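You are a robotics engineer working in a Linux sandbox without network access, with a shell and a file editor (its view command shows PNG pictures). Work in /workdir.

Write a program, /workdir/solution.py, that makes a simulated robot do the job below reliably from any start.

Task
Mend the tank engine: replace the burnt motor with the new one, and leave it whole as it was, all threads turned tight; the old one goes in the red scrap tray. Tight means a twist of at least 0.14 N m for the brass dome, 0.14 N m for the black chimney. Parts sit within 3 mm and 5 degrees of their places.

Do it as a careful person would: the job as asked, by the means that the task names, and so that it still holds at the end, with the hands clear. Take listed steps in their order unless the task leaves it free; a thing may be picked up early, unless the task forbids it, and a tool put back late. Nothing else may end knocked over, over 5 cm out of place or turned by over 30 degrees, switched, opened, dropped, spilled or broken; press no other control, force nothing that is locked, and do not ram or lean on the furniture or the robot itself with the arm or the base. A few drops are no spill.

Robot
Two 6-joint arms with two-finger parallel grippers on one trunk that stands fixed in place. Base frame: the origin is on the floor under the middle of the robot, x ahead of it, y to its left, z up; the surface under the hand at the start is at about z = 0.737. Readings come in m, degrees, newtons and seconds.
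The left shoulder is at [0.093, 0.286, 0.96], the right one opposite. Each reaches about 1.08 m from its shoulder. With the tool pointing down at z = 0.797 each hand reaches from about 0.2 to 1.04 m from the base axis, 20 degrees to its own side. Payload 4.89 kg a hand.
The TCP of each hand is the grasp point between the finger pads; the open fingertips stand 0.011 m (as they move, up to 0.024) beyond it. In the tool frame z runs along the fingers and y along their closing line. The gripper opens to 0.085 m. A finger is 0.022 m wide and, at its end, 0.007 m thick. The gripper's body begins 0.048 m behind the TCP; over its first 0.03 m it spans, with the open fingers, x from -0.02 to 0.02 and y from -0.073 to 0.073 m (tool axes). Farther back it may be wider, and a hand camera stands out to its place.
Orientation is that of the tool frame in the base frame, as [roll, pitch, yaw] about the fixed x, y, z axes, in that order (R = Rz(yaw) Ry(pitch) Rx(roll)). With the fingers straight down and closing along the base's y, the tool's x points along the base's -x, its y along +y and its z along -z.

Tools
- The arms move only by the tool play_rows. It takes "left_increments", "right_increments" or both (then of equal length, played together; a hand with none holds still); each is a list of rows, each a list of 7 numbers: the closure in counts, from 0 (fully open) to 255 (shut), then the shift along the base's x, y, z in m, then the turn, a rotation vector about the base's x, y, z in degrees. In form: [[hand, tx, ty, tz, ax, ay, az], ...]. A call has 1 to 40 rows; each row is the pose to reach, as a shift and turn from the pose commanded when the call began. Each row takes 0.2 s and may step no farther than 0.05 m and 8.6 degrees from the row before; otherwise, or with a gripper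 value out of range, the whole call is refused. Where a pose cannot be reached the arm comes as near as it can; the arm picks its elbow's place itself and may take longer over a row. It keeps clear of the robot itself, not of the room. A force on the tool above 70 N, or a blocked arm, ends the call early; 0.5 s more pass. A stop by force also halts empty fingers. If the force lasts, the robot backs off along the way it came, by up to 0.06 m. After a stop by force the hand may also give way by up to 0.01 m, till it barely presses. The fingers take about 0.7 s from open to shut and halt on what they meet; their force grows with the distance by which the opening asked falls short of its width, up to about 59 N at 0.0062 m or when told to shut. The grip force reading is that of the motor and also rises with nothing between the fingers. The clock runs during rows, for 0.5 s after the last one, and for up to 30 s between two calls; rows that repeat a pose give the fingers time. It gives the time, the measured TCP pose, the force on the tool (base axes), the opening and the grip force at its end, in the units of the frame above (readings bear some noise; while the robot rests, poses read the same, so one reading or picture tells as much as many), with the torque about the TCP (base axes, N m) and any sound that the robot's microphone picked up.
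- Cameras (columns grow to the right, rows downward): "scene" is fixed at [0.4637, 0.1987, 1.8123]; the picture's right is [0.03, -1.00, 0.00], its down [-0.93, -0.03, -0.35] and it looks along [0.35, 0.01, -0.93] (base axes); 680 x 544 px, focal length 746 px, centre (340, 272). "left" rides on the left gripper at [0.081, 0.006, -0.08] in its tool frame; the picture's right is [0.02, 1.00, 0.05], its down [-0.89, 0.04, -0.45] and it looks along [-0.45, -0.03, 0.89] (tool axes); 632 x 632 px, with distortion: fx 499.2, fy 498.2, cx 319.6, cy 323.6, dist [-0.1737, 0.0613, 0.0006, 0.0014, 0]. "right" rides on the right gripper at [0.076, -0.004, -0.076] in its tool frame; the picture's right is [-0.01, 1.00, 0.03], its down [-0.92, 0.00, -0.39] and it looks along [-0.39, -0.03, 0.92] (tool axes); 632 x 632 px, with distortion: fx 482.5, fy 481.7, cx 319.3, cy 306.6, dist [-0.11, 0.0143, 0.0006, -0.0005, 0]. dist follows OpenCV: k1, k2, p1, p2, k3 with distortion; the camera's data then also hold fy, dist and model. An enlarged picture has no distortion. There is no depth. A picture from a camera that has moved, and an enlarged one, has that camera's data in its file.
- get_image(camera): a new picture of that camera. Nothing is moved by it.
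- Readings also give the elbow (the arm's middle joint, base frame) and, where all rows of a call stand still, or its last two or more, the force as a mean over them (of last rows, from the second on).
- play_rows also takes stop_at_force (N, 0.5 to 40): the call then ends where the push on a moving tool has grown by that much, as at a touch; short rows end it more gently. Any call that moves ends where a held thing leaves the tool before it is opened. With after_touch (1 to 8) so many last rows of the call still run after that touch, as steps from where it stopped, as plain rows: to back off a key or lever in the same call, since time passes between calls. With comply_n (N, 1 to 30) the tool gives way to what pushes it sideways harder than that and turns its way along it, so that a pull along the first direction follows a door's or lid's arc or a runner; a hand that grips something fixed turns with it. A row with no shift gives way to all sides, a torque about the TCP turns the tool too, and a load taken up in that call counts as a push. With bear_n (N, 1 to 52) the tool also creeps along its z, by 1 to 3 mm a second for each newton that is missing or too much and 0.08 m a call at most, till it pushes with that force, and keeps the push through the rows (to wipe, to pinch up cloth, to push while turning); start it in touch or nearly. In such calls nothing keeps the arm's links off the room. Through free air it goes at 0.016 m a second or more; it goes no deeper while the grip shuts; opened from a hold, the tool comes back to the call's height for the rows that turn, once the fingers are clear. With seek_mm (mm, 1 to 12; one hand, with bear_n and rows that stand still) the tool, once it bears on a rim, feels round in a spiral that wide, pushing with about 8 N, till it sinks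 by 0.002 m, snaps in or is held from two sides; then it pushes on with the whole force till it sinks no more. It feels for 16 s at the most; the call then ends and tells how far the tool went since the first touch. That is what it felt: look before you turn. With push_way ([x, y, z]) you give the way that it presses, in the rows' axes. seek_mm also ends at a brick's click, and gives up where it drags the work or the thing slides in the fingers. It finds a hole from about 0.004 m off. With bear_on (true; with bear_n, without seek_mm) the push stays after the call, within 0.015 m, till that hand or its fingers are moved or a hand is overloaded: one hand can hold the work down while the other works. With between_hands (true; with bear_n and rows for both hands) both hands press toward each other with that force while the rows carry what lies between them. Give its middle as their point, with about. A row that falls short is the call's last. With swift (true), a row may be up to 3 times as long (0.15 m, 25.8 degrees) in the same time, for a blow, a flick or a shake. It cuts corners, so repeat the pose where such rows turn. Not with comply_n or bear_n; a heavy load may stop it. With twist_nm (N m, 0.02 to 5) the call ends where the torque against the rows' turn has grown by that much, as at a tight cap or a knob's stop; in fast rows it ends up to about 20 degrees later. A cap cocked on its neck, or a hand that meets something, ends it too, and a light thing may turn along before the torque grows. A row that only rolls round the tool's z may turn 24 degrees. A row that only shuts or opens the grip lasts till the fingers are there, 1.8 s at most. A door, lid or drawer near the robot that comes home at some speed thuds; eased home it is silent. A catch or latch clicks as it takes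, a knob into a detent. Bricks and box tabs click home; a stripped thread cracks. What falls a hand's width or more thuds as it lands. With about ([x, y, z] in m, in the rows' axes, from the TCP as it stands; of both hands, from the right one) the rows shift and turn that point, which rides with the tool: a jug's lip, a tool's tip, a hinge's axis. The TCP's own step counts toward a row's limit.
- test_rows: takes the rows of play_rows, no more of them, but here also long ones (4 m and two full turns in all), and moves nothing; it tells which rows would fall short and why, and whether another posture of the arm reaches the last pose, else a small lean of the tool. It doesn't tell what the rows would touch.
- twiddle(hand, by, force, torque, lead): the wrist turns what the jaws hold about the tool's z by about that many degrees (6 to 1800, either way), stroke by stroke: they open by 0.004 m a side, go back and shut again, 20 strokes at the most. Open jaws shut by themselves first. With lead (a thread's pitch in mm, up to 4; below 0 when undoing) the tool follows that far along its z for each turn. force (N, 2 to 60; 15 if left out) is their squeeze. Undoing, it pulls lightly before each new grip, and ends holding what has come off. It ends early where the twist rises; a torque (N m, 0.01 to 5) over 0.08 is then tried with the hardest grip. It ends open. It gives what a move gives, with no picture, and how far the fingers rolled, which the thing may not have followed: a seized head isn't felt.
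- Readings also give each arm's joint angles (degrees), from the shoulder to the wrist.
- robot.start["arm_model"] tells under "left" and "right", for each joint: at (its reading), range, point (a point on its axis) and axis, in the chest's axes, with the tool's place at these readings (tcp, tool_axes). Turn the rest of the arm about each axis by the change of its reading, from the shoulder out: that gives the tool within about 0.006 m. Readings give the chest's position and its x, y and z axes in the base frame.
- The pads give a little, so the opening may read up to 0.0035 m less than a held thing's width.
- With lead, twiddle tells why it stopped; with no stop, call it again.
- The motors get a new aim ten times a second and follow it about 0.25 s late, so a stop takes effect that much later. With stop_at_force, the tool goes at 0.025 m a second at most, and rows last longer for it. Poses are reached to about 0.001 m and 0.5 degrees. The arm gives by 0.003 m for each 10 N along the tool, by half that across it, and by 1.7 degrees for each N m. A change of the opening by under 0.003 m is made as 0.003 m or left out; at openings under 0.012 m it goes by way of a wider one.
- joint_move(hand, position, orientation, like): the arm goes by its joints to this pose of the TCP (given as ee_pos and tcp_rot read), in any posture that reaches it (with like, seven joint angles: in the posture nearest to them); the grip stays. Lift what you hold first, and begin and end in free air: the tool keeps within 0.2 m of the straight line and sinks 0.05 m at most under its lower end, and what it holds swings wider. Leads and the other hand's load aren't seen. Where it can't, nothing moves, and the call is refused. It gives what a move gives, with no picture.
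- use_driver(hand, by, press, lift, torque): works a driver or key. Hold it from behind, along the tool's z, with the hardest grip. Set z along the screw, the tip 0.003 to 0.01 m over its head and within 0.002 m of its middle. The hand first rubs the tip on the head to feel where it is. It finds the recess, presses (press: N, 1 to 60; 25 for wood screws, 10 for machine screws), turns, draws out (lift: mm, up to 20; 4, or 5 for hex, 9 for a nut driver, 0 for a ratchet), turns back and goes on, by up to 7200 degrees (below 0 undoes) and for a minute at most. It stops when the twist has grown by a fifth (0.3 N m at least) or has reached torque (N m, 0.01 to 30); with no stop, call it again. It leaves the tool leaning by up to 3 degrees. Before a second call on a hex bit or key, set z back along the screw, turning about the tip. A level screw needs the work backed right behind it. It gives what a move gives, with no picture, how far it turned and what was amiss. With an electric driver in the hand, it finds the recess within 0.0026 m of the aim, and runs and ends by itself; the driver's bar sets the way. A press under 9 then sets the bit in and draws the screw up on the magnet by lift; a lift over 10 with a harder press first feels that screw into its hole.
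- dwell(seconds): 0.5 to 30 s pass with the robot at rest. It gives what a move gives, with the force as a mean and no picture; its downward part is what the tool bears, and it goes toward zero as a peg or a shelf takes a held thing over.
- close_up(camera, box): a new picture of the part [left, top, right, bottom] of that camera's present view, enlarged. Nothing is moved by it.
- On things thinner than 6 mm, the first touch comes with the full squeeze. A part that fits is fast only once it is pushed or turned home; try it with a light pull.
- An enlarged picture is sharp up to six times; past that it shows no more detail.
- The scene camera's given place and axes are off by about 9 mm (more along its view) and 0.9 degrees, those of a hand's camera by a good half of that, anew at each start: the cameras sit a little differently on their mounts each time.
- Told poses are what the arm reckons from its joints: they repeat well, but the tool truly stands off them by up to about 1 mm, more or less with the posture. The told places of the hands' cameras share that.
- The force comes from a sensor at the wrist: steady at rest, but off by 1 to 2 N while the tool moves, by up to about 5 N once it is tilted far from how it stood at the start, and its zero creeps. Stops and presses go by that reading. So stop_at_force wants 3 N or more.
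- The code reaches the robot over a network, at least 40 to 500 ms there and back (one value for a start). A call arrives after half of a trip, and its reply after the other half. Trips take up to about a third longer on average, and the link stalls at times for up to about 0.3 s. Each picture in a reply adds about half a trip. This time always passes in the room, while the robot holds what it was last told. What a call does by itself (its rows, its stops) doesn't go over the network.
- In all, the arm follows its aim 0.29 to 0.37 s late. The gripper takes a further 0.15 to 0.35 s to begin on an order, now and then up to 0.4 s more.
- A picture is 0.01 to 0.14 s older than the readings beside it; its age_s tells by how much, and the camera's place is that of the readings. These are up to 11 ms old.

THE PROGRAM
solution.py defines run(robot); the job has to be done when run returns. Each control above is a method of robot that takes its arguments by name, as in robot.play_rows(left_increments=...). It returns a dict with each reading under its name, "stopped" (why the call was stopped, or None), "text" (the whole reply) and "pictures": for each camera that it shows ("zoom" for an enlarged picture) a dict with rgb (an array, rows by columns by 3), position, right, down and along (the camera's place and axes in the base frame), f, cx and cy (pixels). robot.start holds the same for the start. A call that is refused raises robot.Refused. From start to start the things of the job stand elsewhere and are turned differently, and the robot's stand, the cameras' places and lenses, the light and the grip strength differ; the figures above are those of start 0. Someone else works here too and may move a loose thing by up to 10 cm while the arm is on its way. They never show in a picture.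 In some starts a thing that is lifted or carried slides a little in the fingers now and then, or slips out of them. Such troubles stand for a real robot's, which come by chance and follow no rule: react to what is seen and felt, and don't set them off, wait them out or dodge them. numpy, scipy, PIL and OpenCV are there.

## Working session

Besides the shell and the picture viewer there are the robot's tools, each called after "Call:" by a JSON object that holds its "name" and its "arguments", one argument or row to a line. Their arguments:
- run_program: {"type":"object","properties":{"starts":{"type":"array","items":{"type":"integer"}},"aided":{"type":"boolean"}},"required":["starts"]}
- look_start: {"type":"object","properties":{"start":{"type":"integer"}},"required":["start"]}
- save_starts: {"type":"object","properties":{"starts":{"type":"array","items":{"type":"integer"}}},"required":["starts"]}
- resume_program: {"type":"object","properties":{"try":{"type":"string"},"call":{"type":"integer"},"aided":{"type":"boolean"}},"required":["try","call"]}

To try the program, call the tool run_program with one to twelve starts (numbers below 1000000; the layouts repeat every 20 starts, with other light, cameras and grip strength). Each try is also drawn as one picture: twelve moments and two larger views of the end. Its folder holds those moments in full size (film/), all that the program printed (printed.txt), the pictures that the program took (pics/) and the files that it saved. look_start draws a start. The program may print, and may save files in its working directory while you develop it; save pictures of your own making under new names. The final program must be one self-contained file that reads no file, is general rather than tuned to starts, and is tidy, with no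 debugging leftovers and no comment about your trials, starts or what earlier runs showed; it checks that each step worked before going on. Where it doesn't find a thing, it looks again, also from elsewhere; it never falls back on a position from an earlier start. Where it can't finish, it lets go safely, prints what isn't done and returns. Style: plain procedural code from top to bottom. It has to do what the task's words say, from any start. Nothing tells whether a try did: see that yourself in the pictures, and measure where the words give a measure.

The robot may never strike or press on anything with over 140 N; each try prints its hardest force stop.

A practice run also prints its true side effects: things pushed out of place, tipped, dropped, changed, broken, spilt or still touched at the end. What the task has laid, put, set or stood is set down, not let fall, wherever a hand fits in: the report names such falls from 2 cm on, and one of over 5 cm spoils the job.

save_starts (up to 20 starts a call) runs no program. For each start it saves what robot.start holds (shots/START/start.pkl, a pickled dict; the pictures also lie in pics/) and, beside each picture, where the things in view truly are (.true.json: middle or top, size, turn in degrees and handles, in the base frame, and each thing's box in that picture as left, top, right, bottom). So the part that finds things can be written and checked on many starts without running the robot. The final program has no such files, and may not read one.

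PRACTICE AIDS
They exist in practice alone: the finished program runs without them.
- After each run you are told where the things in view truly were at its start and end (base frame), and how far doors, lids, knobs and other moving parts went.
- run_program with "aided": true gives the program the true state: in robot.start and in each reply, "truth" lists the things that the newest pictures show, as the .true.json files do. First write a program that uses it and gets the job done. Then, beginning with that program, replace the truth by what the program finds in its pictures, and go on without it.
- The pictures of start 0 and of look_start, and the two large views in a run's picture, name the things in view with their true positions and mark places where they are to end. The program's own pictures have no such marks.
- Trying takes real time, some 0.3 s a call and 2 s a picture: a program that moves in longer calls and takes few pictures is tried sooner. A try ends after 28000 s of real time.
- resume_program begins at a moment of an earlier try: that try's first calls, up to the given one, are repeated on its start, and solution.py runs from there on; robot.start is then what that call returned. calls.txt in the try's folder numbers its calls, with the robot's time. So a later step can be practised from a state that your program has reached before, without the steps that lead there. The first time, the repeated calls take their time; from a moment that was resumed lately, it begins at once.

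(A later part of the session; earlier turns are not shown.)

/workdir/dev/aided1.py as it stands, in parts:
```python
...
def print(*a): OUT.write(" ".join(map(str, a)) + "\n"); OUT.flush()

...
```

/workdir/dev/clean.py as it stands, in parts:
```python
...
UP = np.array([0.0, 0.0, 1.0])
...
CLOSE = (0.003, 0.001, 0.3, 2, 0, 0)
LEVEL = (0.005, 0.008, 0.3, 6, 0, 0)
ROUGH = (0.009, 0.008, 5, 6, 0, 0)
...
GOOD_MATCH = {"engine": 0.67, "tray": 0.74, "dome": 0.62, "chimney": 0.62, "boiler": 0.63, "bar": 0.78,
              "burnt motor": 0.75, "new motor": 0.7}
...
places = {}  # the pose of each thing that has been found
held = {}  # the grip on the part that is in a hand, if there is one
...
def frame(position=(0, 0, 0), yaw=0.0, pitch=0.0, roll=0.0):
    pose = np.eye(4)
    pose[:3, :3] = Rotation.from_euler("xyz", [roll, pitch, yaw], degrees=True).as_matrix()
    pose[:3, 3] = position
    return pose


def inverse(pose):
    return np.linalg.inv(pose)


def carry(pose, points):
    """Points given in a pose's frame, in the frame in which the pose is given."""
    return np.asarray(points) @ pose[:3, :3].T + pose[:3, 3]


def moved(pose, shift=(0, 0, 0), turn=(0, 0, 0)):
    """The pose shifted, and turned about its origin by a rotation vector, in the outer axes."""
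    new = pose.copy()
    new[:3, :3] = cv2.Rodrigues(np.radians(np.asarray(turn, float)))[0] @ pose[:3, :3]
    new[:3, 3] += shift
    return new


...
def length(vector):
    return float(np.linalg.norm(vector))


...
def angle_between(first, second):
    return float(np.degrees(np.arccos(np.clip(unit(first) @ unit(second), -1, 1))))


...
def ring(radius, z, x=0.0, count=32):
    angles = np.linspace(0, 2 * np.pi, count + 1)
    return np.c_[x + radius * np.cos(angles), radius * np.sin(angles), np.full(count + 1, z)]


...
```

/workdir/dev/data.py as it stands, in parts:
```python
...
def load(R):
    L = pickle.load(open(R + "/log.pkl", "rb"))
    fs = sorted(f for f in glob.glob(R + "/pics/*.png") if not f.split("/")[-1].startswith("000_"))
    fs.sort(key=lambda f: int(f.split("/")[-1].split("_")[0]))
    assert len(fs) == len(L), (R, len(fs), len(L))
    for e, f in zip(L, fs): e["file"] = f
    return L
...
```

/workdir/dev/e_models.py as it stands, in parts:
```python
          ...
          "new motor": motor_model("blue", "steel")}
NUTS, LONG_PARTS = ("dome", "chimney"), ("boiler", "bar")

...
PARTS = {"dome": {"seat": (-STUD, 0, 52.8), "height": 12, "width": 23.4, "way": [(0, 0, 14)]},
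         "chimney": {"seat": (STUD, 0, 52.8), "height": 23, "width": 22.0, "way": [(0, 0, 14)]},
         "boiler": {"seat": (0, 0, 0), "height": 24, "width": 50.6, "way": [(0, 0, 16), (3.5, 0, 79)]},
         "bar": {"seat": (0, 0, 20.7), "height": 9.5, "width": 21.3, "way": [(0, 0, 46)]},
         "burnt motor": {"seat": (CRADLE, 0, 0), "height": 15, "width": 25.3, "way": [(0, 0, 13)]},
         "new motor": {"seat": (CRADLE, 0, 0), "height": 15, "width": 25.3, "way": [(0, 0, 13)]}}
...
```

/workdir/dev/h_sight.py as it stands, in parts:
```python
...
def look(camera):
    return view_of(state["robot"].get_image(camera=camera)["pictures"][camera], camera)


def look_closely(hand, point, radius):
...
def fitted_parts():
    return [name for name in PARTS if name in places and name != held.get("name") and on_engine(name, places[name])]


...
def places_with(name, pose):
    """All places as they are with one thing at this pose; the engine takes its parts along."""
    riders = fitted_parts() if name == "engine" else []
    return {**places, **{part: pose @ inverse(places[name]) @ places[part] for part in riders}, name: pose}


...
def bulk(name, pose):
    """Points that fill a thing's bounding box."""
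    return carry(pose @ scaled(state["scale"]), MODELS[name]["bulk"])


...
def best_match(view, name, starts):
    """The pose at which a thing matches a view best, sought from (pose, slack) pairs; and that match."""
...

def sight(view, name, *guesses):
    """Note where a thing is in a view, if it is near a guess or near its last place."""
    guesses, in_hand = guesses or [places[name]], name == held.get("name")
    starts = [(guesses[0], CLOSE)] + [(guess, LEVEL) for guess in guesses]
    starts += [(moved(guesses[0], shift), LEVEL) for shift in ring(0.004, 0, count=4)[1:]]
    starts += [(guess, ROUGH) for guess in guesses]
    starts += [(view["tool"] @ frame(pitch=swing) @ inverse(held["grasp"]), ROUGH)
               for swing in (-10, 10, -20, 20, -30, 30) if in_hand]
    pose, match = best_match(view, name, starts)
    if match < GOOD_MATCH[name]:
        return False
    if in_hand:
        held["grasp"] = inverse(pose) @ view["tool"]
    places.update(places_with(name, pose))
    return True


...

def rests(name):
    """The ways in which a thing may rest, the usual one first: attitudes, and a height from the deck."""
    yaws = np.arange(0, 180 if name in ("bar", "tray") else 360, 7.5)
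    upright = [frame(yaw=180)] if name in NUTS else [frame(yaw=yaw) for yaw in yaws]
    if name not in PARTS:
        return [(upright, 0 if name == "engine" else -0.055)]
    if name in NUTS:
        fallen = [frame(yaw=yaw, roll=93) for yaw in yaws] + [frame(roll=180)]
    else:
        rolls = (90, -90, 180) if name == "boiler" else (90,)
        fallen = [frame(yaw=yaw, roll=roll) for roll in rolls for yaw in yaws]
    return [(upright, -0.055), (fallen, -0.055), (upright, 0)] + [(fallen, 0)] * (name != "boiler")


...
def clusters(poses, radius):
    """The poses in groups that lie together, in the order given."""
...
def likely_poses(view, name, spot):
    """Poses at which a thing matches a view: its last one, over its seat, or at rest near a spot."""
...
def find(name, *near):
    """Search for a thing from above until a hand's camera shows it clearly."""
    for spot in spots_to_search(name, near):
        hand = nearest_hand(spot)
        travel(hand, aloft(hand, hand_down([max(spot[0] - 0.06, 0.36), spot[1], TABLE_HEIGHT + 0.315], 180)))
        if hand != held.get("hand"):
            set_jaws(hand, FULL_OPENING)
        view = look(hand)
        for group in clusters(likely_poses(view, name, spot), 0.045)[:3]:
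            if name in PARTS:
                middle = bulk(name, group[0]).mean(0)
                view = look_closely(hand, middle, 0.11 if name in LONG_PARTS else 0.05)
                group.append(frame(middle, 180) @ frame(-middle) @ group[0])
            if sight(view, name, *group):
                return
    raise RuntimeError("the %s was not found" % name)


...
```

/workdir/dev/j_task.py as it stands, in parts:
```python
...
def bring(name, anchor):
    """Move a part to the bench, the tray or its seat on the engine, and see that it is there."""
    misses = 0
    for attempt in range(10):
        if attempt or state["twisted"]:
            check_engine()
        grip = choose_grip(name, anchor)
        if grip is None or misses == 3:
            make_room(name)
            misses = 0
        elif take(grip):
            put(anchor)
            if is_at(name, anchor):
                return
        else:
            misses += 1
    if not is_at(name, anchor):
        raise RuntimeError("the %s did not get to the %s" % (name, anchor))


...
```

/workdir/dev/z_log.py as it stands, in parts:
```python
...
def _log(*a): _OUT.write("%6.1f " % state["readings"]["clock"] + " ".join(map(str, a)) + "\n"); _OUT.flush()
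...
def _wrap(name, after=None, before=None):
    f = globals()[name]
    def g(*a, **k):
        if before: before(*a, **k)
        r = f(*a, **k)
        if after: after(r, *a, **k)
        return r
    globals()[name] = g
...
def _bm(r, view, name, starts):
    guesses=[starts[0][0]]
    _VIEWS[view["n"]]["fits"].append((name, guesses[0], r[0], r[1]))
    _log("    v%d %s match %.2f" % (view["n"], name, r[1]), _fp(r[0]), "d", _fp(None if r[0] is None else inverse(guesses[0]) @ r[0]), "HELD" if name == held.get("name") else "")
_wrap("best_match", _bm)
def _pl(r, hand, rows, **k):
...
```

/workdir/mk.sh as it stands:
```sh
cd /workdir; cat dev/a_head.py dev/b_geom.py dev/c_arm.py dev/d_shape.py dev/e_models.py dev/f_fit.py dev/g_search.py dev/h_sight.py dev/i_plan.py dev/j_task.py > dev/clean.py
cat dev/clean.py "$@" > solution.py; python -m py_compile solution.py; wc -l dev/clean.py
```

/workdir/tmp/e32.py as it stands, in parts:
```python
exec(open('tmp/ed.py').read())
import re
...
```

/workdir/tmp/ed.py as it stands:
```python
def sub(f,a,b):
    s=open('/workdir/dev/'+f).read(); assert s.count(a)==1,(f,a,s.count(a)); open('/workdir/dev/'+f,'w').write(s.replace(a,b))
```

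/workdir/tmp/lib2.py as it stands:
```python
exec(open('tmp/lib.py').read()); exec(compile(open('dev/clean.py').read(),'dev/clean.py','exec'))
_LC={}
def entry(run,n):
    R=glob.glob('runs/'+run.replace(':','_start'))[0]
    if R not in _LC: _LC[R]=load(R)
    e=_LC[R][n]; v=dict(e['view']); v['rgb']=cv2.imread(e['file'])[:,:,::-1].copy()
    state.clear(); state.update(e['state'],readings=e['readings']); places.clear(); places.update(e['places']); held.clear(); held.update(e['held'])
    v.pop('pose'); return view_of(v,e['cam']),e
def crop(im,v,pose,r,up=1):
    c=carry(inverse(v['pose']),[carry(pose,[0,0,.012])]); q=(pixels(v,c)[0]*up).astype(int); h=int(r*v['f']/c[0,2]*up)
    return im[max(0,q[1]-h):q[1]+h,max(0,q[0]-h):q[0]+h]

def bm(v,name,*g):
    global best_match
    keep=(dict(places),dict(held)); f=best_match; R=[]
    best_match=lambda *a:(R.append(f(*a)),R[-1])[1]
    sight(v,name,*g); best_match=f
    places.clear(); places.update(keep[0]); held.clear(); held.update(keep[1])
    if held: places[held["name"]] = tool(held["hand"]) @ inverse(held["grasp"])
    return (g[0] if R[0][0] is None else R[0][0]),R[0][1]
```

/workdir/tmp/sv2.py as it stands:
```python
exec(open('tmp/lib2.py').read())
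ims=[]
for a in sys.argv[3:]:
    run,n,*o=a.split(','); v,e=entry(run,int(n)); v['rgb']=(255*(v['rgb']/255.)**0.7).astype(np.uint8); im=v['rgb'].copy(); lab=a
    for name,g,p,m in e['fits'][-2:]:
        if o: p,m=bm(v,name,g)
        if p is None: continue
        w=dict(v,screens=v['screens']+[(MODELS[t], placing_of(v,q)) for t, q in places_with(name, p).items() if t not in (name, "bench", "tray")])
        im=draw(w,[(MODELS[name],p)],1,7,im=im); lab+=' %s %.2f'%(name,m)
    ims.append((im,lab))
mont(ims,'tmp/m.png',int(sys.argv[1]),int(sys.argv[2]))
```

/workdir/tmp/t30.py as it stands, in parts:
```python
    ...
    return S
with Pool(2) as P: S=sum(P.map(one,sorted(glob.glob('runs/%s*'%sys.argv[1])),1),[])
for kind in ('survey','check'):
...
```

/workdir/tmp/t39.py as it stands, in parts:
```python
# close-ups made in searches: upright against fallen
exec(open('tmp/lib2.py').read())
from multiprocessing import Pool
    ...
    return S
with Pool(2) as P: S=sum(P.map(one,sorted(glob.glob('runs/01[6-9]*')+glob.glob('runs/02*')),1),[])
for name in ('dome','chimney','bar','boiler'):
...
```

```bash
cd /workdir && cat > tmp/e33.py <<'EOF'
exec(open('tmp/ed.py').read())
s=open('dev/h_sight.py').read()
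i,j=s.index('def sight(view'),s.index('def rests(name)')
s=s[:i]+'''def match_near(view, name, guesses):
    """The best pose and match of a thing near these guesses. A held part may have swung in the jaws."""
    starts = [(guess, CLOSE) for guess in guesses[:1]] + [(guess, LEVEL) for guess in guesses]
    starts += [(moved(guess, shift), LEVEL) for guess in guesses[:1] for shift in ring(0.004, 0, count=4)[1:]]
    starts += [(guess, ROUGH) for guess in guesses]
    starts += [(view["tool"] @ frame(pitch=swing) @ inverse(held["grasp"]), ROUGH)
               for swing in (-10, 10, -20, 20, -30, 30) if name == held.get("name")]
    return best_match(view, name, starts)


def sight(view, name, guesses, rivals=()):
    """Note where a thing is in a view, if it is near a guess; tell whether it is.

    Rivals are guesses that have it on another face. Their outlines can be much the same, so they
    have to match clearly better.
    """
    pose, match = match_near(view, name, guesses)
    if rivals:
        rival_pose, rival_match = match_near(view, name, rivals)
        if rival_match > match + 0.12:
            pose, match = rival_pose, rival_match
    if match < GOOD_MATCH[name]:
        return False
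    if name == held.get("name"):
        held["grasp"] = inverse(pose) @ view["tool"]
    places.update(places_with(name, pose))
    return True


def rolled_over(name, pose):
    """A part's pose after a quarter turn about its length: upright, if it lay on its side."""
    middle = frame(bulk(name, np.eye(4)).mean(0))
    poses = [pose @ middle @ frame(roll=roll) @ inverse(middle) for roll in (90, -90)]
    return max(poses, key=lambda rolled: rolled[2, 2])


def inspect(hand, name):
    """Look at a thing from where the hand is; tell whether it is there.

    A boiler in the hand can hide the engine, which then keeps the place measured just before.
    """
    large, fitted = name in ("engine", "tray", *LONG_PARTS), name in fitted_parts()
    view = look(hand) if large or fitted else None
    if fitted:
        sight(view, "engine", [places["engine"]])
    if not large:
        view = look_closely(hand, carry(places[name], 0.014 * UP), 0.042)
    rivals = [rolled_over(name, places[name])] if name in MOTORS and not held else []
    return sight(view, name, [places[name]], rivals) or (name, held.get("name")) == ("engine", "boiler")


'''+s[j:]
open('dev/h_sight.py','w').write(s)
sub('h_sight.py','''                group.append(frame(middle, 180) @ frame(-middle) @ group[0])
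            if sight(view, name, *group):
                return
''','''                group += [frame(middle, 180) @ frame(-middle) @ group[0], rolled_over(name, group[0])]
            if sight(view, name, [pose for pose in group if pose[2, 2] > 0.7],
                     [pose for pose in group if pose[2, 2] <= 0.7]):
                return
''')
sub('e_models.py','''NUTS, LONG_PARTS = ("dome", "chimney"), ("boiler", "bar")''','''NUTS, LONG_PARTS, MOTORS = ("dome", "chimney"), ("boiler", "bar"), ("burnt motor", "new motor")''')
sub('j_task.py','''    for attempt in range(10):''','''    for attempt in range(14):''')
EOF
python tmp/e33.py && sh mk.sh && python tmp/lint.py | grep -v shadows && python - <<'EOF'
s=open('tmp/lib2.py').read(); i=s.index('def bm(')
open('tmp/lib2.py','w').write(s[:i]+'''def bm(v,name,*g):
    p,m=match_near(v,name,g); return (g[0] if p is None else p),m
''')
# the logger keeps only the winning fit of a sighting
s=open('dev/z_log.py').read()
s=s.replace('_wrap("best_match", _bm)','''_PEND = []; _IN = [False]
_wrap("best_match", lambda r, v, n, st: st and (_PEND.append((r, v, n, st)) if _IN[0] else _bm(r, v, n, st)))
def _s0(*a): _IN[0] = True; _PEND.clear()
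def _s1(r, *a):
    _IN[0] = False; k = int(len(_PEND) > 1 and _PEND[1][0][1] > _PEND[0][0][1] + 0.12); _bm(*_PEND[k])
    if len(_PEND) > 1 and _PEND[1][0][1] > max(0.6, _PEND[0][0][1] + 0.03): _log("Error rival", a[1], "%.2f %.2f" % (_PEND[0][0][1], _PEND[1][0][1]))
_wrap("sight", _s1, _s0)''')
open('dev/z_log.py','w').write(s)
EOF
cat > tmp/t40.py <<'EOF'
# replay whole searches (wide view, then the logged close-up) with the present code
exec(open('tmp/lib2.py').read())
from multiprocessing import Pool
def one(R):
    run=R[5:].replace('_start',':'); L=load(R); _LC[R]=L; S=[]
    for n,e in enumerate(L):
        if len(e['fits'])!=1 or len(L[n-1]['fits'])<4 or 'bench' not in e['places']: continue
        name,g,p,m=e['fits'][0]
        if name not in PARTS or p is None or m<GOOD_MATCH[name]: continue
        w,_=entry(run,n-1); G=clusters(likely_poses(w,name,w['tool'][:2,3]+[0.06,0]),0.045)
        v,e=entry(run,n); G=[x for x in G[:3] if length((bulk(name,x[0]).mean(0)-bulk(name,p).mean(0))[:2])<0.04]
        t0=round(angle_between(p[:3,2],UP))
        if not G: S.append((name,'%s,%d'%(run,n),t0,'nocand')); continue
        group=G[0]; middle=bulk(name,group[0]).mean(0); group+=[frame(middle,180)@frame(-middle)@group[0],rolled_over(name,group[0])]
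        a=match_near(v,name,[q for q in group if q[2,2]>.7]); b=match_near(v,name,[q for q in group if q[2,2]<=.7])
        q,k=b if b[1]>a[1]+.12 else a
        S.append((name,'%s,%d'%(run,n),t0,round(angle_between(q[:3,2],UP)) if k>=GOOD_MATCH[name] else 'fail',round(float(a[1]),2),round(float(b[1]),2)))
    return S
with Pool(2) as P: S=sum(P.map(one,sorted(glob.glob('runs/%s*'%sys.argv[1])+glob.glob('runs/02*')),1),[])
print(len(S))
for s in sorted(S,key=str):
    if isinstance(s[3],str) or abs(s[2]-s[3])>20 or 0.02<s[5]-s[4]<0.22: print(*s)
EOF
time python tmp/t40.py '01[679]'
```

```text
1507 dev/clean.py
unused top: {'run'}
['mount', 'opening', 'readings', 'robot', 'safe height', 'scale', 'tight', 'told mount', 'twisted'] ['height', 'seat', 'way', 'width']
240
bar 017:40,50 0 2 0.91 0.96
boiler 017:46,102 90 17 0.96 0.56
boiler 017:46,38 90 nocand
boiler 017:46,46 90 17 0.99 0.57
boiler 017:46,54 90 17 0.91 0.83
boiler 017:46,86 90 16 0.96 0.58
boiler 017:46,94 90 17 0.93 0.81
boiler 017:57,36 180 nocand
boiler 017:57,43 5 fail 0.48 0.45
boiler 017:57,50 90 nocand
boiler 017:57,57 0 nocand
boiler 017:57,64 0 nocand
boiler 017:57,72 90 nocand
boiler 017:57,79 0 nocand
boiler 017:57,95 93 nocand
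burnt motor 017:44,53 0 nocand
chimney 017:41,38 92 nocand
chimney 017:46,23 92 nocand
chimney 017:59,30 88 nocand
chimney 017:59,37 86 nocand
chimney 017:59,44 86 nocand
chimney 017:59,51 86 nocand
chimney 017:59,58 86 nocand
chimney 017:59,65 86 nocand
chimney 017:59,72 86 nocand
chimney 017:59,79 86 nocand
dome 017:40,105 92 fail 0.3 0.31
dome 017:40,112 0 nocand
dome 017:40,66 0 nocand
dome 017:40,76 0 nocand
dome 017:40,93 0 nocand
dome 017:40,99 1 nocand
dome 017:54,77 0 nocand
dome 017:56,21 0 nocand
dome 017:56,29 0 nocand
dome 017:56,37 90 nocand
new motor 016:62,13 90 2 0.88 0.9
new motor 017:56,13 90 0 0.96 0.94
new motor 017:56,27 91 0 0.94 0.96
new motor 017:56,35 91 0 0.94 0.96
new motor 017:56,43 0 nocand
new motor 019:78,24 92 0 0.86 0.9
new motor 020:83,13 90 1 0.87 0.89
new motor 020:83,49 90 1 0.85 0.86
new motor 020:83,61 90 0 0.79 0.89
real	9m31.918s
user	18m51.598s
sys	0m3.010s
```

```bash
cd /workdir && python tmp/sv2.py 5 300 017:41,38 017:46,23 017:59,30 017:40,66 017:54,77 017:56,21 017:56,37 017:56,43 017:44,53 017:57,57
```

```text
(no output)
```

View /workdir/tmp/m.png

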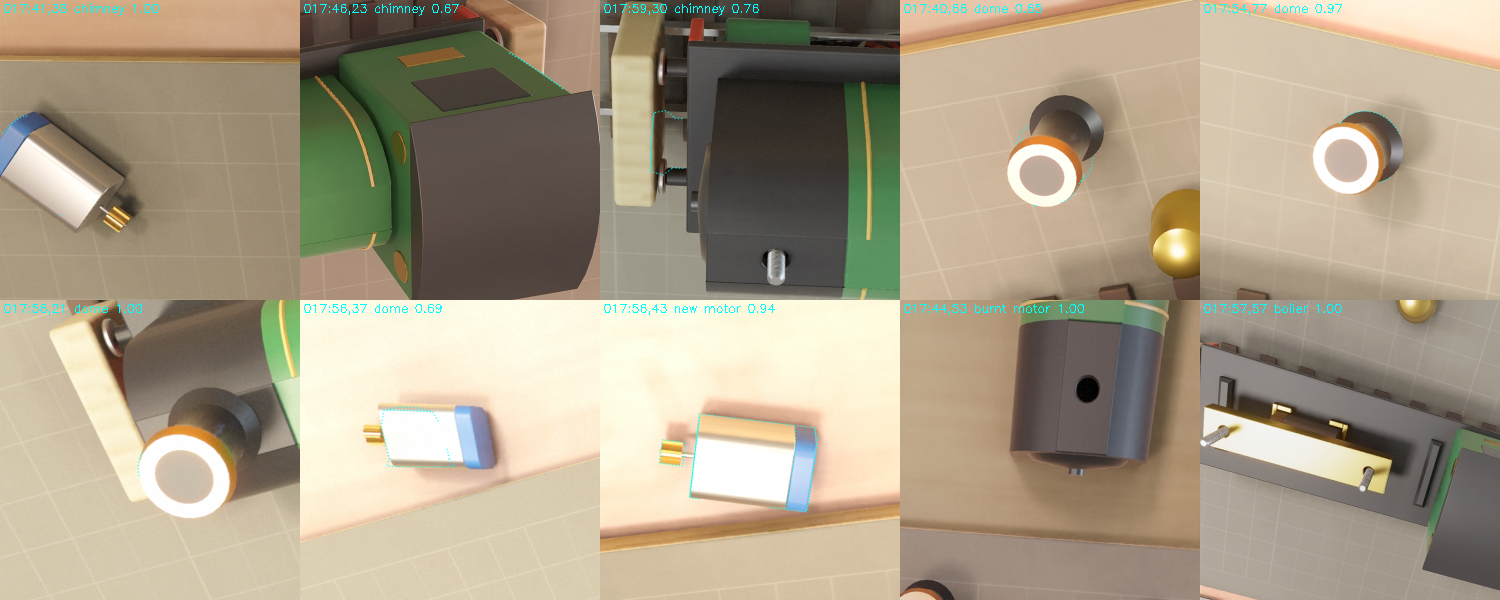

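```bash
cd /workdir && sh mk.sh dev/z_log.py && cp dev/clean.py dev/clean_v5.py
```

```text
1507 dev/clean.py
```

Call:
{"name": "run_program", "arguments": {
  "starts": [83,87,88,89,90,91,93,94,95,96,103,118]
}}

```text
start 83: the program ran to its end; ended at 685 s after 350 calls; force stops 0; side effects: none; picture: runs/021_start83/film.png
truly, at the start (base frame, m): new motor middle [0.712, -0.357, 0.77], turned 79.0 degrees; saddle tank boiler middle [0.767, -0.154, 0.832], turned -98.0 degrees; brass dome middle [0.771, -0.122, 0.868], turned -98.0 degrees; black chimney middle [0.76, -0.201, 0.874], turned 131.0 degrees; engine scrap top [0.88, 0.108, 0.764], turned 170.0 degrees; tank engine chassis middle [0.77, -0.13, 0.821], turned -98.0 degrees; red scrap tray middle [0.88, 0.108, 0.771], turned 170.0 degrees
truly, at the end (base frame, m): saddle tank boiler middle [0.766, -0.155, 0.832], turned -99.0 degrees; brass dome middle [0.771, -0.123, 0.868], turned 78.0 degrees; black chimney middle [0.759, -0.202, 0.874], turned -5.0 degrees; burnt motor middle [0.88, 0.109, 0.773], turned -98.0 degrees; engine scrap top [0.88, 0.108, 0.764], turned 170.0 degrees
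The engine is mended, both nuts are tight and the burnt motor is in the scrap tray.

start 87: the program ran to its end; ended at 614 s after 315 calls; force stops 0; side effects: none; picture: runs/021_start87/film.png
truly, at the start (base frame, m): new motor middle [0.711, -0.123, 0.767], turned 150.0 degrees; saddle tank boiler middle [0.745, 0.11, 0.834], turned -81.0 degrees; brass dome middle [0.74, 0.144, 0.874], turned -139.0 degrees; black chimney middle [0.753, 0.06, 0.879], turned -81.0 degrees; engine scrap top [0.804, 0.409, 0.761], turned -159.0 degrees; tank engine chassis middle [0.741, 0.136, 0.823], turned -81.0 degrees; red scrap tray middle [0.804, 0.409, 0.768], turned -159.0 degrees; engine project board middle [0.761, 0.139, 0.773], turned -81.0 degrees
truly, at the end (base frame, m): saddle tank boiler middle [0.745, 0.111, 0.834], turned -82.0 degrees; brass dome middle [0.74, 0.145, 0.873], turned 165.0 degrees; black chimney middle [0.752, 0.061, 0.879], turned -171.0 degrees; burnt motor middle [0.803, 0.412, 0.771], turned -81.0 degrees; engine scrap top [0.804, 0.409, 0.761], turned -159.0 degrees
The engine is mended, both nuts are tight and the burnt motor is in the scrap tray.

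start 88: the program ran to its end; ended at 605 s after 317 calls; force stops 0; side effects: none; picture: runs/021_start88/film.png
truly, at the start (base frame, m): new motor middle [0.659, -0.067, 0.754], turned -112.0 degrees; saddle tank boiler middle [0.72, 0.143, 0.819], turned -82.0 degrees; brass dome middle [0.716, 0.176, 0.857], turned 175.0 degrees; black chimney middle [0.727, 0.094, 0.862], turned -82.0 degrees; engine scrap top [0.76, 0.445, 0.748], turned -32.0 degrees; tank engine chassis middle [0.717, 0.168, 0.808], turned -82.0 degrees; red scrap tray middle [0.76, 0.445, 0.756], turned -32.0 degrees; engine project board middle [0.736, 0.171, 0.76], turned -82.0 degrees
truly, at the end (base frame, m): saddle tank boiler middle [0.72, 0.145, 0.819], turned -83.0 degrees; brass dome middle [0.716, 0.177, 0.856], turned 17.0 degrees; black chimney middle [0.726, 0.096, 0.862], turned 88.0 degrees; burnt motor middle [0.76, 0.445, 0.758], turned -83.0 degrees; engine scrap top [0.76, 0.445, 0.748], turned -32.0 degrees
The engine is mended, both nuts are tight and the burnt motor is in the scrap tray.

start 89: the program ran to its end; ended at 653 s after 344 calls; force stops 0; side effects: none; picture: runs/021_start89/film.png
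truly, at the start (base frame, m): new motor middle [0.732, -0.118, 0.763], turned 4.0 degrees; saddle tank boiler middle [0.738, 0.171, 0.827], turned -81.0 degrees; brass dome middle [0.733, 0.203, 0.864], turned -81.0 degrees; black chimney middle [0.746, 0.122, 0.87], turned -81.0 degrees; engine scrap top [0.775, 0.446, 0.757], turned -85.0 degrees; tank engine chassis middle [0.734, 0.196, 0.816], turned -81.0 degrees; red scrap tray middle [0.775, 0.446, 0.764], turned -85.0 degrees
truly, at the end (base frame, m): saddle tank boiler middle [0.737, 0.171, 0.827], turned -81.0 degrees; brass dome middle [0.733, 0.204, 0.864], turned -127.0 degrees; black chimney middle [0.745, 0.123, 0.87], turned -124.0 degrees; burnt motor middle [0.775, 0.45, 0.767], turned -81.0 degrees; engine scrap top [0.775, 0.446, 0.757], turned -85.0 degrees
The engine is mended, both nuts are tight and the burnt motor is in the scrap tray.

start 90: the program ran to its end; ended at 664 s after 318 calls; force stops 0; side effects: none; picture: runs/021_start90/film.png
truly, at the start (base frame, m): new motor middle [0.774, -0.083, 0.757], turned 135.0 degrees; saddle tank boiler middle [0.759, 0.19, 0.821], turned -76.0 degrees; brass dome middle [0.751, 0.222, 0.858], turned 23.0 degrees; black chimney middle [0.771, 0.143, 0.864], turned -119.0 degrees; engine scrap top [0.752, 0.485, 0.751], turned 169.0 degrees; red scrap tray middle [0.752, 0.485, 0.759], turned 169.0 degrees; tank engine chassis middle [0.753, 0.214, 0.81], turned -76.0 degrees
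truly, at the end (base frame, m): saddle tank boiler middle [0.759, 0.19, 0.821], turned -77.0 degrees; brass dome middle [0.751, 0.222, 0.858], turned -91.0 degrees; black chimney middle [0.77, 0.142, 0.863], turned 171.0 degrees; burnt motor middle [0.752, 0.489, 0.761], turned -76.0 degrees; engine scrap top [0.752, 0.485, 0.751], turned 169.0 degrees
The engine is mended, both nuts are tight and the burnt motor is in the scrap tray.

start 91: the program ran to its end; ended at 649 s after 333 calls; force stops 0; side effects: none; picture: runs/021_start91/film.png
truly, at the start (base frame, m): new motor middle [0.539, -0.388, 0.764], turned -147.0 degrees; saddle tank boiler middle [0.705, -0.18, 0.832], turned -98.0 degrees; brass dome middle [0.709, -0.148, 0.869], turned 32.0 degrees; black chimney middle [0.698, -0.229, 0.875], turned -98.0 degrees; engine scrap top [0.802, 0.076, 0.763], turned 6.0 degrees; tank engine chassis middle [0.708, -0.156, 0.821], turned -98.0 degrees; red scrap tray middle [0.802, 0.076, 0.771], turned 6.0 degrees; engine project board middle [0.727, -0.158, 0.774], turned -98.0 degrees
truly, at the end (base frame, m): saddle tank boiler middle [0.704, -0.182, 0.832], turned -98.0 degrees; brass dome middle [0.709, -0.149, 0.869], turned 139.0 degrees; black chimney middle [0.698, -0.23, 0.875], turned -26.0 degrees; burnt motor middle [0.804, 0.077, 0.773], turned -97.0 degrees; engine scrap top [0.802, 0.076, 0.763], turned 6.0 degrees
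The engine is mended, both nuts are tight and the burnt motor is in the scrap tray.

start 93: the program ran to its end; ended at 813 s after 373 calls; force stops 0; side effects: none; picture: runs/021_start93/film.png
truly, at the start (base frame, m): new motor middle [0.763, -0.36, 0.765], turned 18.0 degrees; saddle tank boiler middle [0.818, -0.151, 0.83], turned -93.0 degrees; brass dome middle [0.82, -0.118, 0.867], turned -93.0 degrees; black chimney middle [0.815, -0.2, 0.873], turned -93.0 degrees; engine scrap top [0.899, 0.115, 0.759], turned 21.0 degrees; tank engine chassis middle [0.819, -0.126, 0.819], turned -93.0 degrees; engine project board middle [0.838, -0.127, 0.771], turned -93.0 degrees
truly, at the end (base frame, m): saddle tank boiler middle [0.817, -0.153, 0.83], turned -94.0 degrees; brass dome middle [0.82, -0.12, 0.867], turned 127.0 degrees; black chimney middle [0.814, -0.202, 0.873], turned 131.0 degrees; burnt motor middle [0.899, 0.115, 0.769], turned -93.0 degrees; engine scrap top [0.899, 0.115, 0.759], turned 21.0 degrees
The engine is mended, both nuts are tight and the burnt motor is in the scrap tray.

start 94: the program ran to its end; ended at 715 s after 360 calls; force stops 0; side effects: none; picture: runs/021_start94/film.png
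truly, at the start (base frame, m): new motor middle [0.66, -0.299, 0.756], turned -82.0 degrees; saddle tank boiler middle [0.793, -0.129, 0.82], turned -101.0 degrees; brass dome middle [0.799, -0.097, 0.857], turned 162.0 degrees; black chimney middle [0.784, -0.176, 0.862], turned -101.0 degrees; engine scrap top [0.928, 0.156, 0.75], turned 121.0 degrees; tank engine chassis middle [0.797, -0.104, 0.809], turned -101.0 degrees; red scrap tray middle [0.928, 0.156, 0.758], turned 121.0 degrees
truly, at the end (base frame, m): saddle tank boiler middle [0.793, -0.129, 0.82], turned -101.0 degrees; brass dome middle [0.799, -0.096, 0.856], turned -61.0 degrees; black chimney middle [0.783, -0.176, 0.862], turned 0.0 degrees; burnt motor middle [0.928, 0.158, 0.76], turned -101.0 degrees; engine scrap top [0.928, 0.156, 0.75], turned 121.0 degrees
The engine is mended, both nuts are tight and the burnt motor is in the scrap tray.

start 95: the program ran to its end; ended at 649 s after 321 calls; force stops 0; side effects: none; picture: runs/021_start95/film.png
truly, at the start (base frame, m): new motor middle [0.764, -0.048, 0.767], turned 31.0 degrees; saddle tank boiler middle [0.728, 0.172, 0.826], turned -75.0 degrees; brass dome middle [0.72, 0.203, 0.863], turned -75.0 degrees; black chimney middle [0.74, 0.126, 0.868], turned -147.0 degrees; engine scrap top [0.743, 0.454, 0.761], turned 22.0 degrees; red scrap tray middle [0.743, 0.454, 0.769], turned 22.0 degrees; tank engine chassis middle [0.722, 0.196, 0.816], turned -75.0 degrees; engine project board middle [0.751, 0.203, 0.773], turned -78.0 degrees
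truly, at the end (base frame, m): saddle tank boiler middle [0.724, 0.171, 0.826], turned -78.0 degrees; brass dome middle [0.718, 0.202, 0.862], turned -6.0 degrees; black chimney middle [0.733, 0.123, 0.867], turned -34.0 degrees; burnt motor middle [0.741, 0.458, 0.771], turned -75.0 degrees; engine scrap top [0.743, 0.454, 0.761], turned 22.0 degrees; red scrap tray middle [0.743, 0.454, 0.769], turned 22.0 degrees
The engine is mended, both nuts are tight and the burnt motor is in the scrap tray.

start 96: the program ran to its end; ended at 803 s after 352 calls; force stops 0; side effects: none; picture: runs/021_start96/film.png
truly, at the start (base frame, m): new motor middle [0.674, -0.043, 0.748], turned 84.0 degrees; saddle tank boiler middle [0.795, 0.151, 0.826], turned -81.0 degrees; brass dome middle [0.79, 0.184, 0.864], turned -81.0 degrees; black chimney middle [0.803, 0.102, 0.87], turned -143.0 degrees; engine scrap top [0.822, 0.46, 0.756], turned -112.0 degrees; red scrap tray middle [0.822, 0.46, 0.764], turned -112.0 degrees; tank engine chassis middle [0.791, 0.176, 0.815], turned -81.0 degrees; engine project board middle [0.81, 0.179, 0.768], turned -81.0 degrees
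truly, at the end (base frame, m): saddle tank boiler middle [0.795, 0.151, 0.826], turned -81.0 degrees; brass dome middle [0.79, 0.184, 0.864], turned 68.0 degrees; black chimney middle [0.802, 0.102, 0.869], turned 50.0 degrees; burnt motor middle [0.822, 0.462, 0.766], turned -81.0 degrees; engine scrap top [0.822, 0.46, 0.756], turned -112.0 degrees
The engine is mended, both nuts are tight and the burnt motor is in the scrap tray.

start 103: the program ran to its end; ended at 1192 s after 594 calls; force stops 0; side effects: none; picture: runs/021_start103/film.png
truly, at the start (base frame, m): new motor middle [0.712, -0.357, 0.77], turned 79.0 degrees; saddle tank boiler middle [0.767, -0.154, 0.832], turned -98.0 degrees; brass dome middle [0.771, -0.122, 0.868], turned -98.0 degrees; black chimney middle [0.76, -0.201, 0.874], turned 131.0 degrees; engine scrap top [0.88, 0.108, 0.764], turned 170.0 degrees
truly, at the end (base frame, m): saddle tank boiler middle [0.766, -0.155, 0.832], turned -99.0 degrees; brass dome middle [0.771, -0.123, 0.868], turned -36.0 degrees; black chimney middle [0.759, -0.201, 0.874], turned 3.0 degrees; burnt motor middle [0.882, 0.108, 0.773], turned -98.0 degrees; engine scrap top [0.88, 0.108, 0.764], turned 170.0 degrees
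The engine is mended, both nuts are tight and the burnt motor is in the scrap tray.

start 118: the program ran to its end; ended at 573 s after 319 calls; force stops 0; side effects: none; picture: runs/021_start118/film.png
truly, at the start (base frame, m): new motor middle [0.665, -0.241, 0.766], turned -7.0 degrees; saddle tank boiler middle [0.697, -0.021, 0.829], turned -81.0 degrees; brass dome middle [0.692, 0.011, 0.866], turned 114.0 degrees; black chimney middle [0.705, -0.068, 0.871], turned -164.0 degrees; engine scrap top [0.728, 0.261, 0.76], turned -90.0 degrees; tank engine chassis middle [0.694, 0.003, 0.818], turned -81.0 degrees; red scrap tray middle [0.728, 0.261, 0.768], turned -90.0 degrees; engine project board middle [0.712, 0.006, 0.772], turned -81.0 degrees
truly, at the end (base frame, m): saddle tank boiler middle [0.697, -0.021, 0.829], turned -82.0 degrees; brass dome middle [0.693, 0.01, 0.865], turned 156.0 degrees; black chimney middle [0.704, -0.069, 0.871], turned -119.0 degrees; burnt motor middle [0.729, 0.26, 0.77], turned -81.0 degrees; engine scrap top [0.728, 0.261, 0.76], turned -90.0 degrees
The engine is mended, both nuts are tight and the burnt motor is in the scrap tray.
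```

```bash
cd /workdir && ls && ls runs | tail -30 && python dev/summ.py 021 12 | cut -c1-260
```

```text
__pycache__
dev
mk.sh
pics
runs
shots
solution.py
start0
tmp
019_start73
019_start74
019_start76
019_start77
019_start78
019_start79
020_start80
020_start81
020_start82
020_start83
020_start84
020_start85
020_start86
020_start87
020_start92
020_start97
020_start98
020_start99
021_start103
021_start118
021_start83
021_start87
021_start88
021_start89
021_start90
021_start91
021_start93
021_start94
021_start95
021_start96
021_start83 685.2 twist 0.36 0.27 seat 1.0 0.5 0.3 0.8  
021_start87 614.2 twist 0.33 0.34 seat 0.5 0.9 1.3 0.4 0.9  
      boile>eng 349.9 v45 boiler match 0.00 None d None
      355.5 FOUND boiler (80.7 -190.2 -66.0 0.3 t0.2) 6s m0.98
      boile>eng 355.5 take False
      boile>eng 389.3 v52 engine match 0.00 None d None
      boile>eng 390.9 v53 engine match 0.30 d (-5.3 0.2 0.9 -0.1 t0.0)
021_start88 605.4 twist 0.35 0.33 seat 0.7 0.2 0.8 0.3 1.2  
021_start89 653.2 twist 0.35 0.33 seat 1.2 1.0 0.4 1.0 slid boile>eng
      burnt>tra 289.0 v32 tray match 0.85 d (0.9 4.5 1.2 0.0 t0.1)
      bar>eng 351.6 v42 engine match 0.75 d (0.2 0.0 -0.2 -0.0 t0.1)
      545.0 checked (0.5 -0.4 1.4 -0.4 t0.7) False
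021_start90 663.5 twist 0.32 0.32 seat 0.2 0.3 0.2 0.4 1.0 slid boile>eng
      burnt>tra 283.9 TEXT left {} [ 0. -0.3 -0.3] stopped in row 7 (left hand): the held thing left the tool; the commanded pose is now the measured one
      289.4 FOUND burnt motor (-8.4 114.9 -48.0 125.0 t0.0) 6s m0.96
021_start91 649.4 twist 0.41 0.39 seat 0.4 1.5 0.4 1.2  
      new m>eng 298.6 v34 new motor match 0.98 d (-0.9 1.3 1.3 0.3 t5.2)
      boile>eng 362.5 take False
      boile>eng 381.6 v49 boiler match 0.03 d (-4.3 2.6 5.3 -1.1 t0.0)
      387.1 FOUND boiler (78.7 -222.7 -61.7 -1.1 t0.5) 6s m0.99
      boile>eng 387.1 take False
      dome>eng 450.4 v62 engine match 0.76 d (-0.0 0.5 -0.3 -0.0 t0.1)
      chimn>eng 562.4 v71 engine match 0.74 d (0.2 -0.1 -0.1 0.1 t0.0)
021_start93 812.4 twist 0.26 0.3 seat 0.5 1.0 0.9 0.4  
021_start94 714.7 twist 0.31 0.27 seat 0.6 1.2 1.6 0.2 2.0  
      boile>ben 272.9 v27 boiler match 0.81 d (-2.2 0.3 -8.1 0.1 t0.0)
021_start95 648.6 twist 0.35 0.3 seat 0.3 0.4 0.6  
      burnt>tra 295.8 v32 tray match 0.99 d (-1.1 4.8 2.0 -0.0 t0.1)
021_start96 802.9 twist 0.28 0.23 seat 0.4 0.8 0.7 0.2 1.0 slid boile>eng
      277.9 checked (-0.6 -0.3 0.3 0.1 t0.8) False
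      boile>eng 480.5 v49 engine match 0.77 d (0.2 0.2 0.1 0.0 t0.0)
      boile>eng 527.4 v55 engine match 0.78 d (-0.3 0.2 0.0 -0.2 t0.0)
021_start103 1191.5 twist 0.1 0.25 0.18 seat 0.6 0.3 0.8 0.3 1.0  
      31.3 FOUND engine (769.0 -161.7 798.1 -98.2 t0.1) 22s m0.95
      628.1 tighten False
      673.7 tighten False
      715.4 tighten False
      756.8 tighten False
      800.6 tighten False
      800.6 screwed False [0.11, 0.07, 0.07, 0.04, 0.03, 0.02, 0.04, 0.02, 0.05, 0.09, 0.14, 0.14, 0.14, 0.1]
      dome>eng 804.2 is_at dome engine False (0.2 0.1 -0.1 138.9 t0.0)
      1003.3 tighten False
021_start118 573.0 twist 0.24 0.27 seat 0.3 0.8 0.6 0.7 0.3  
```

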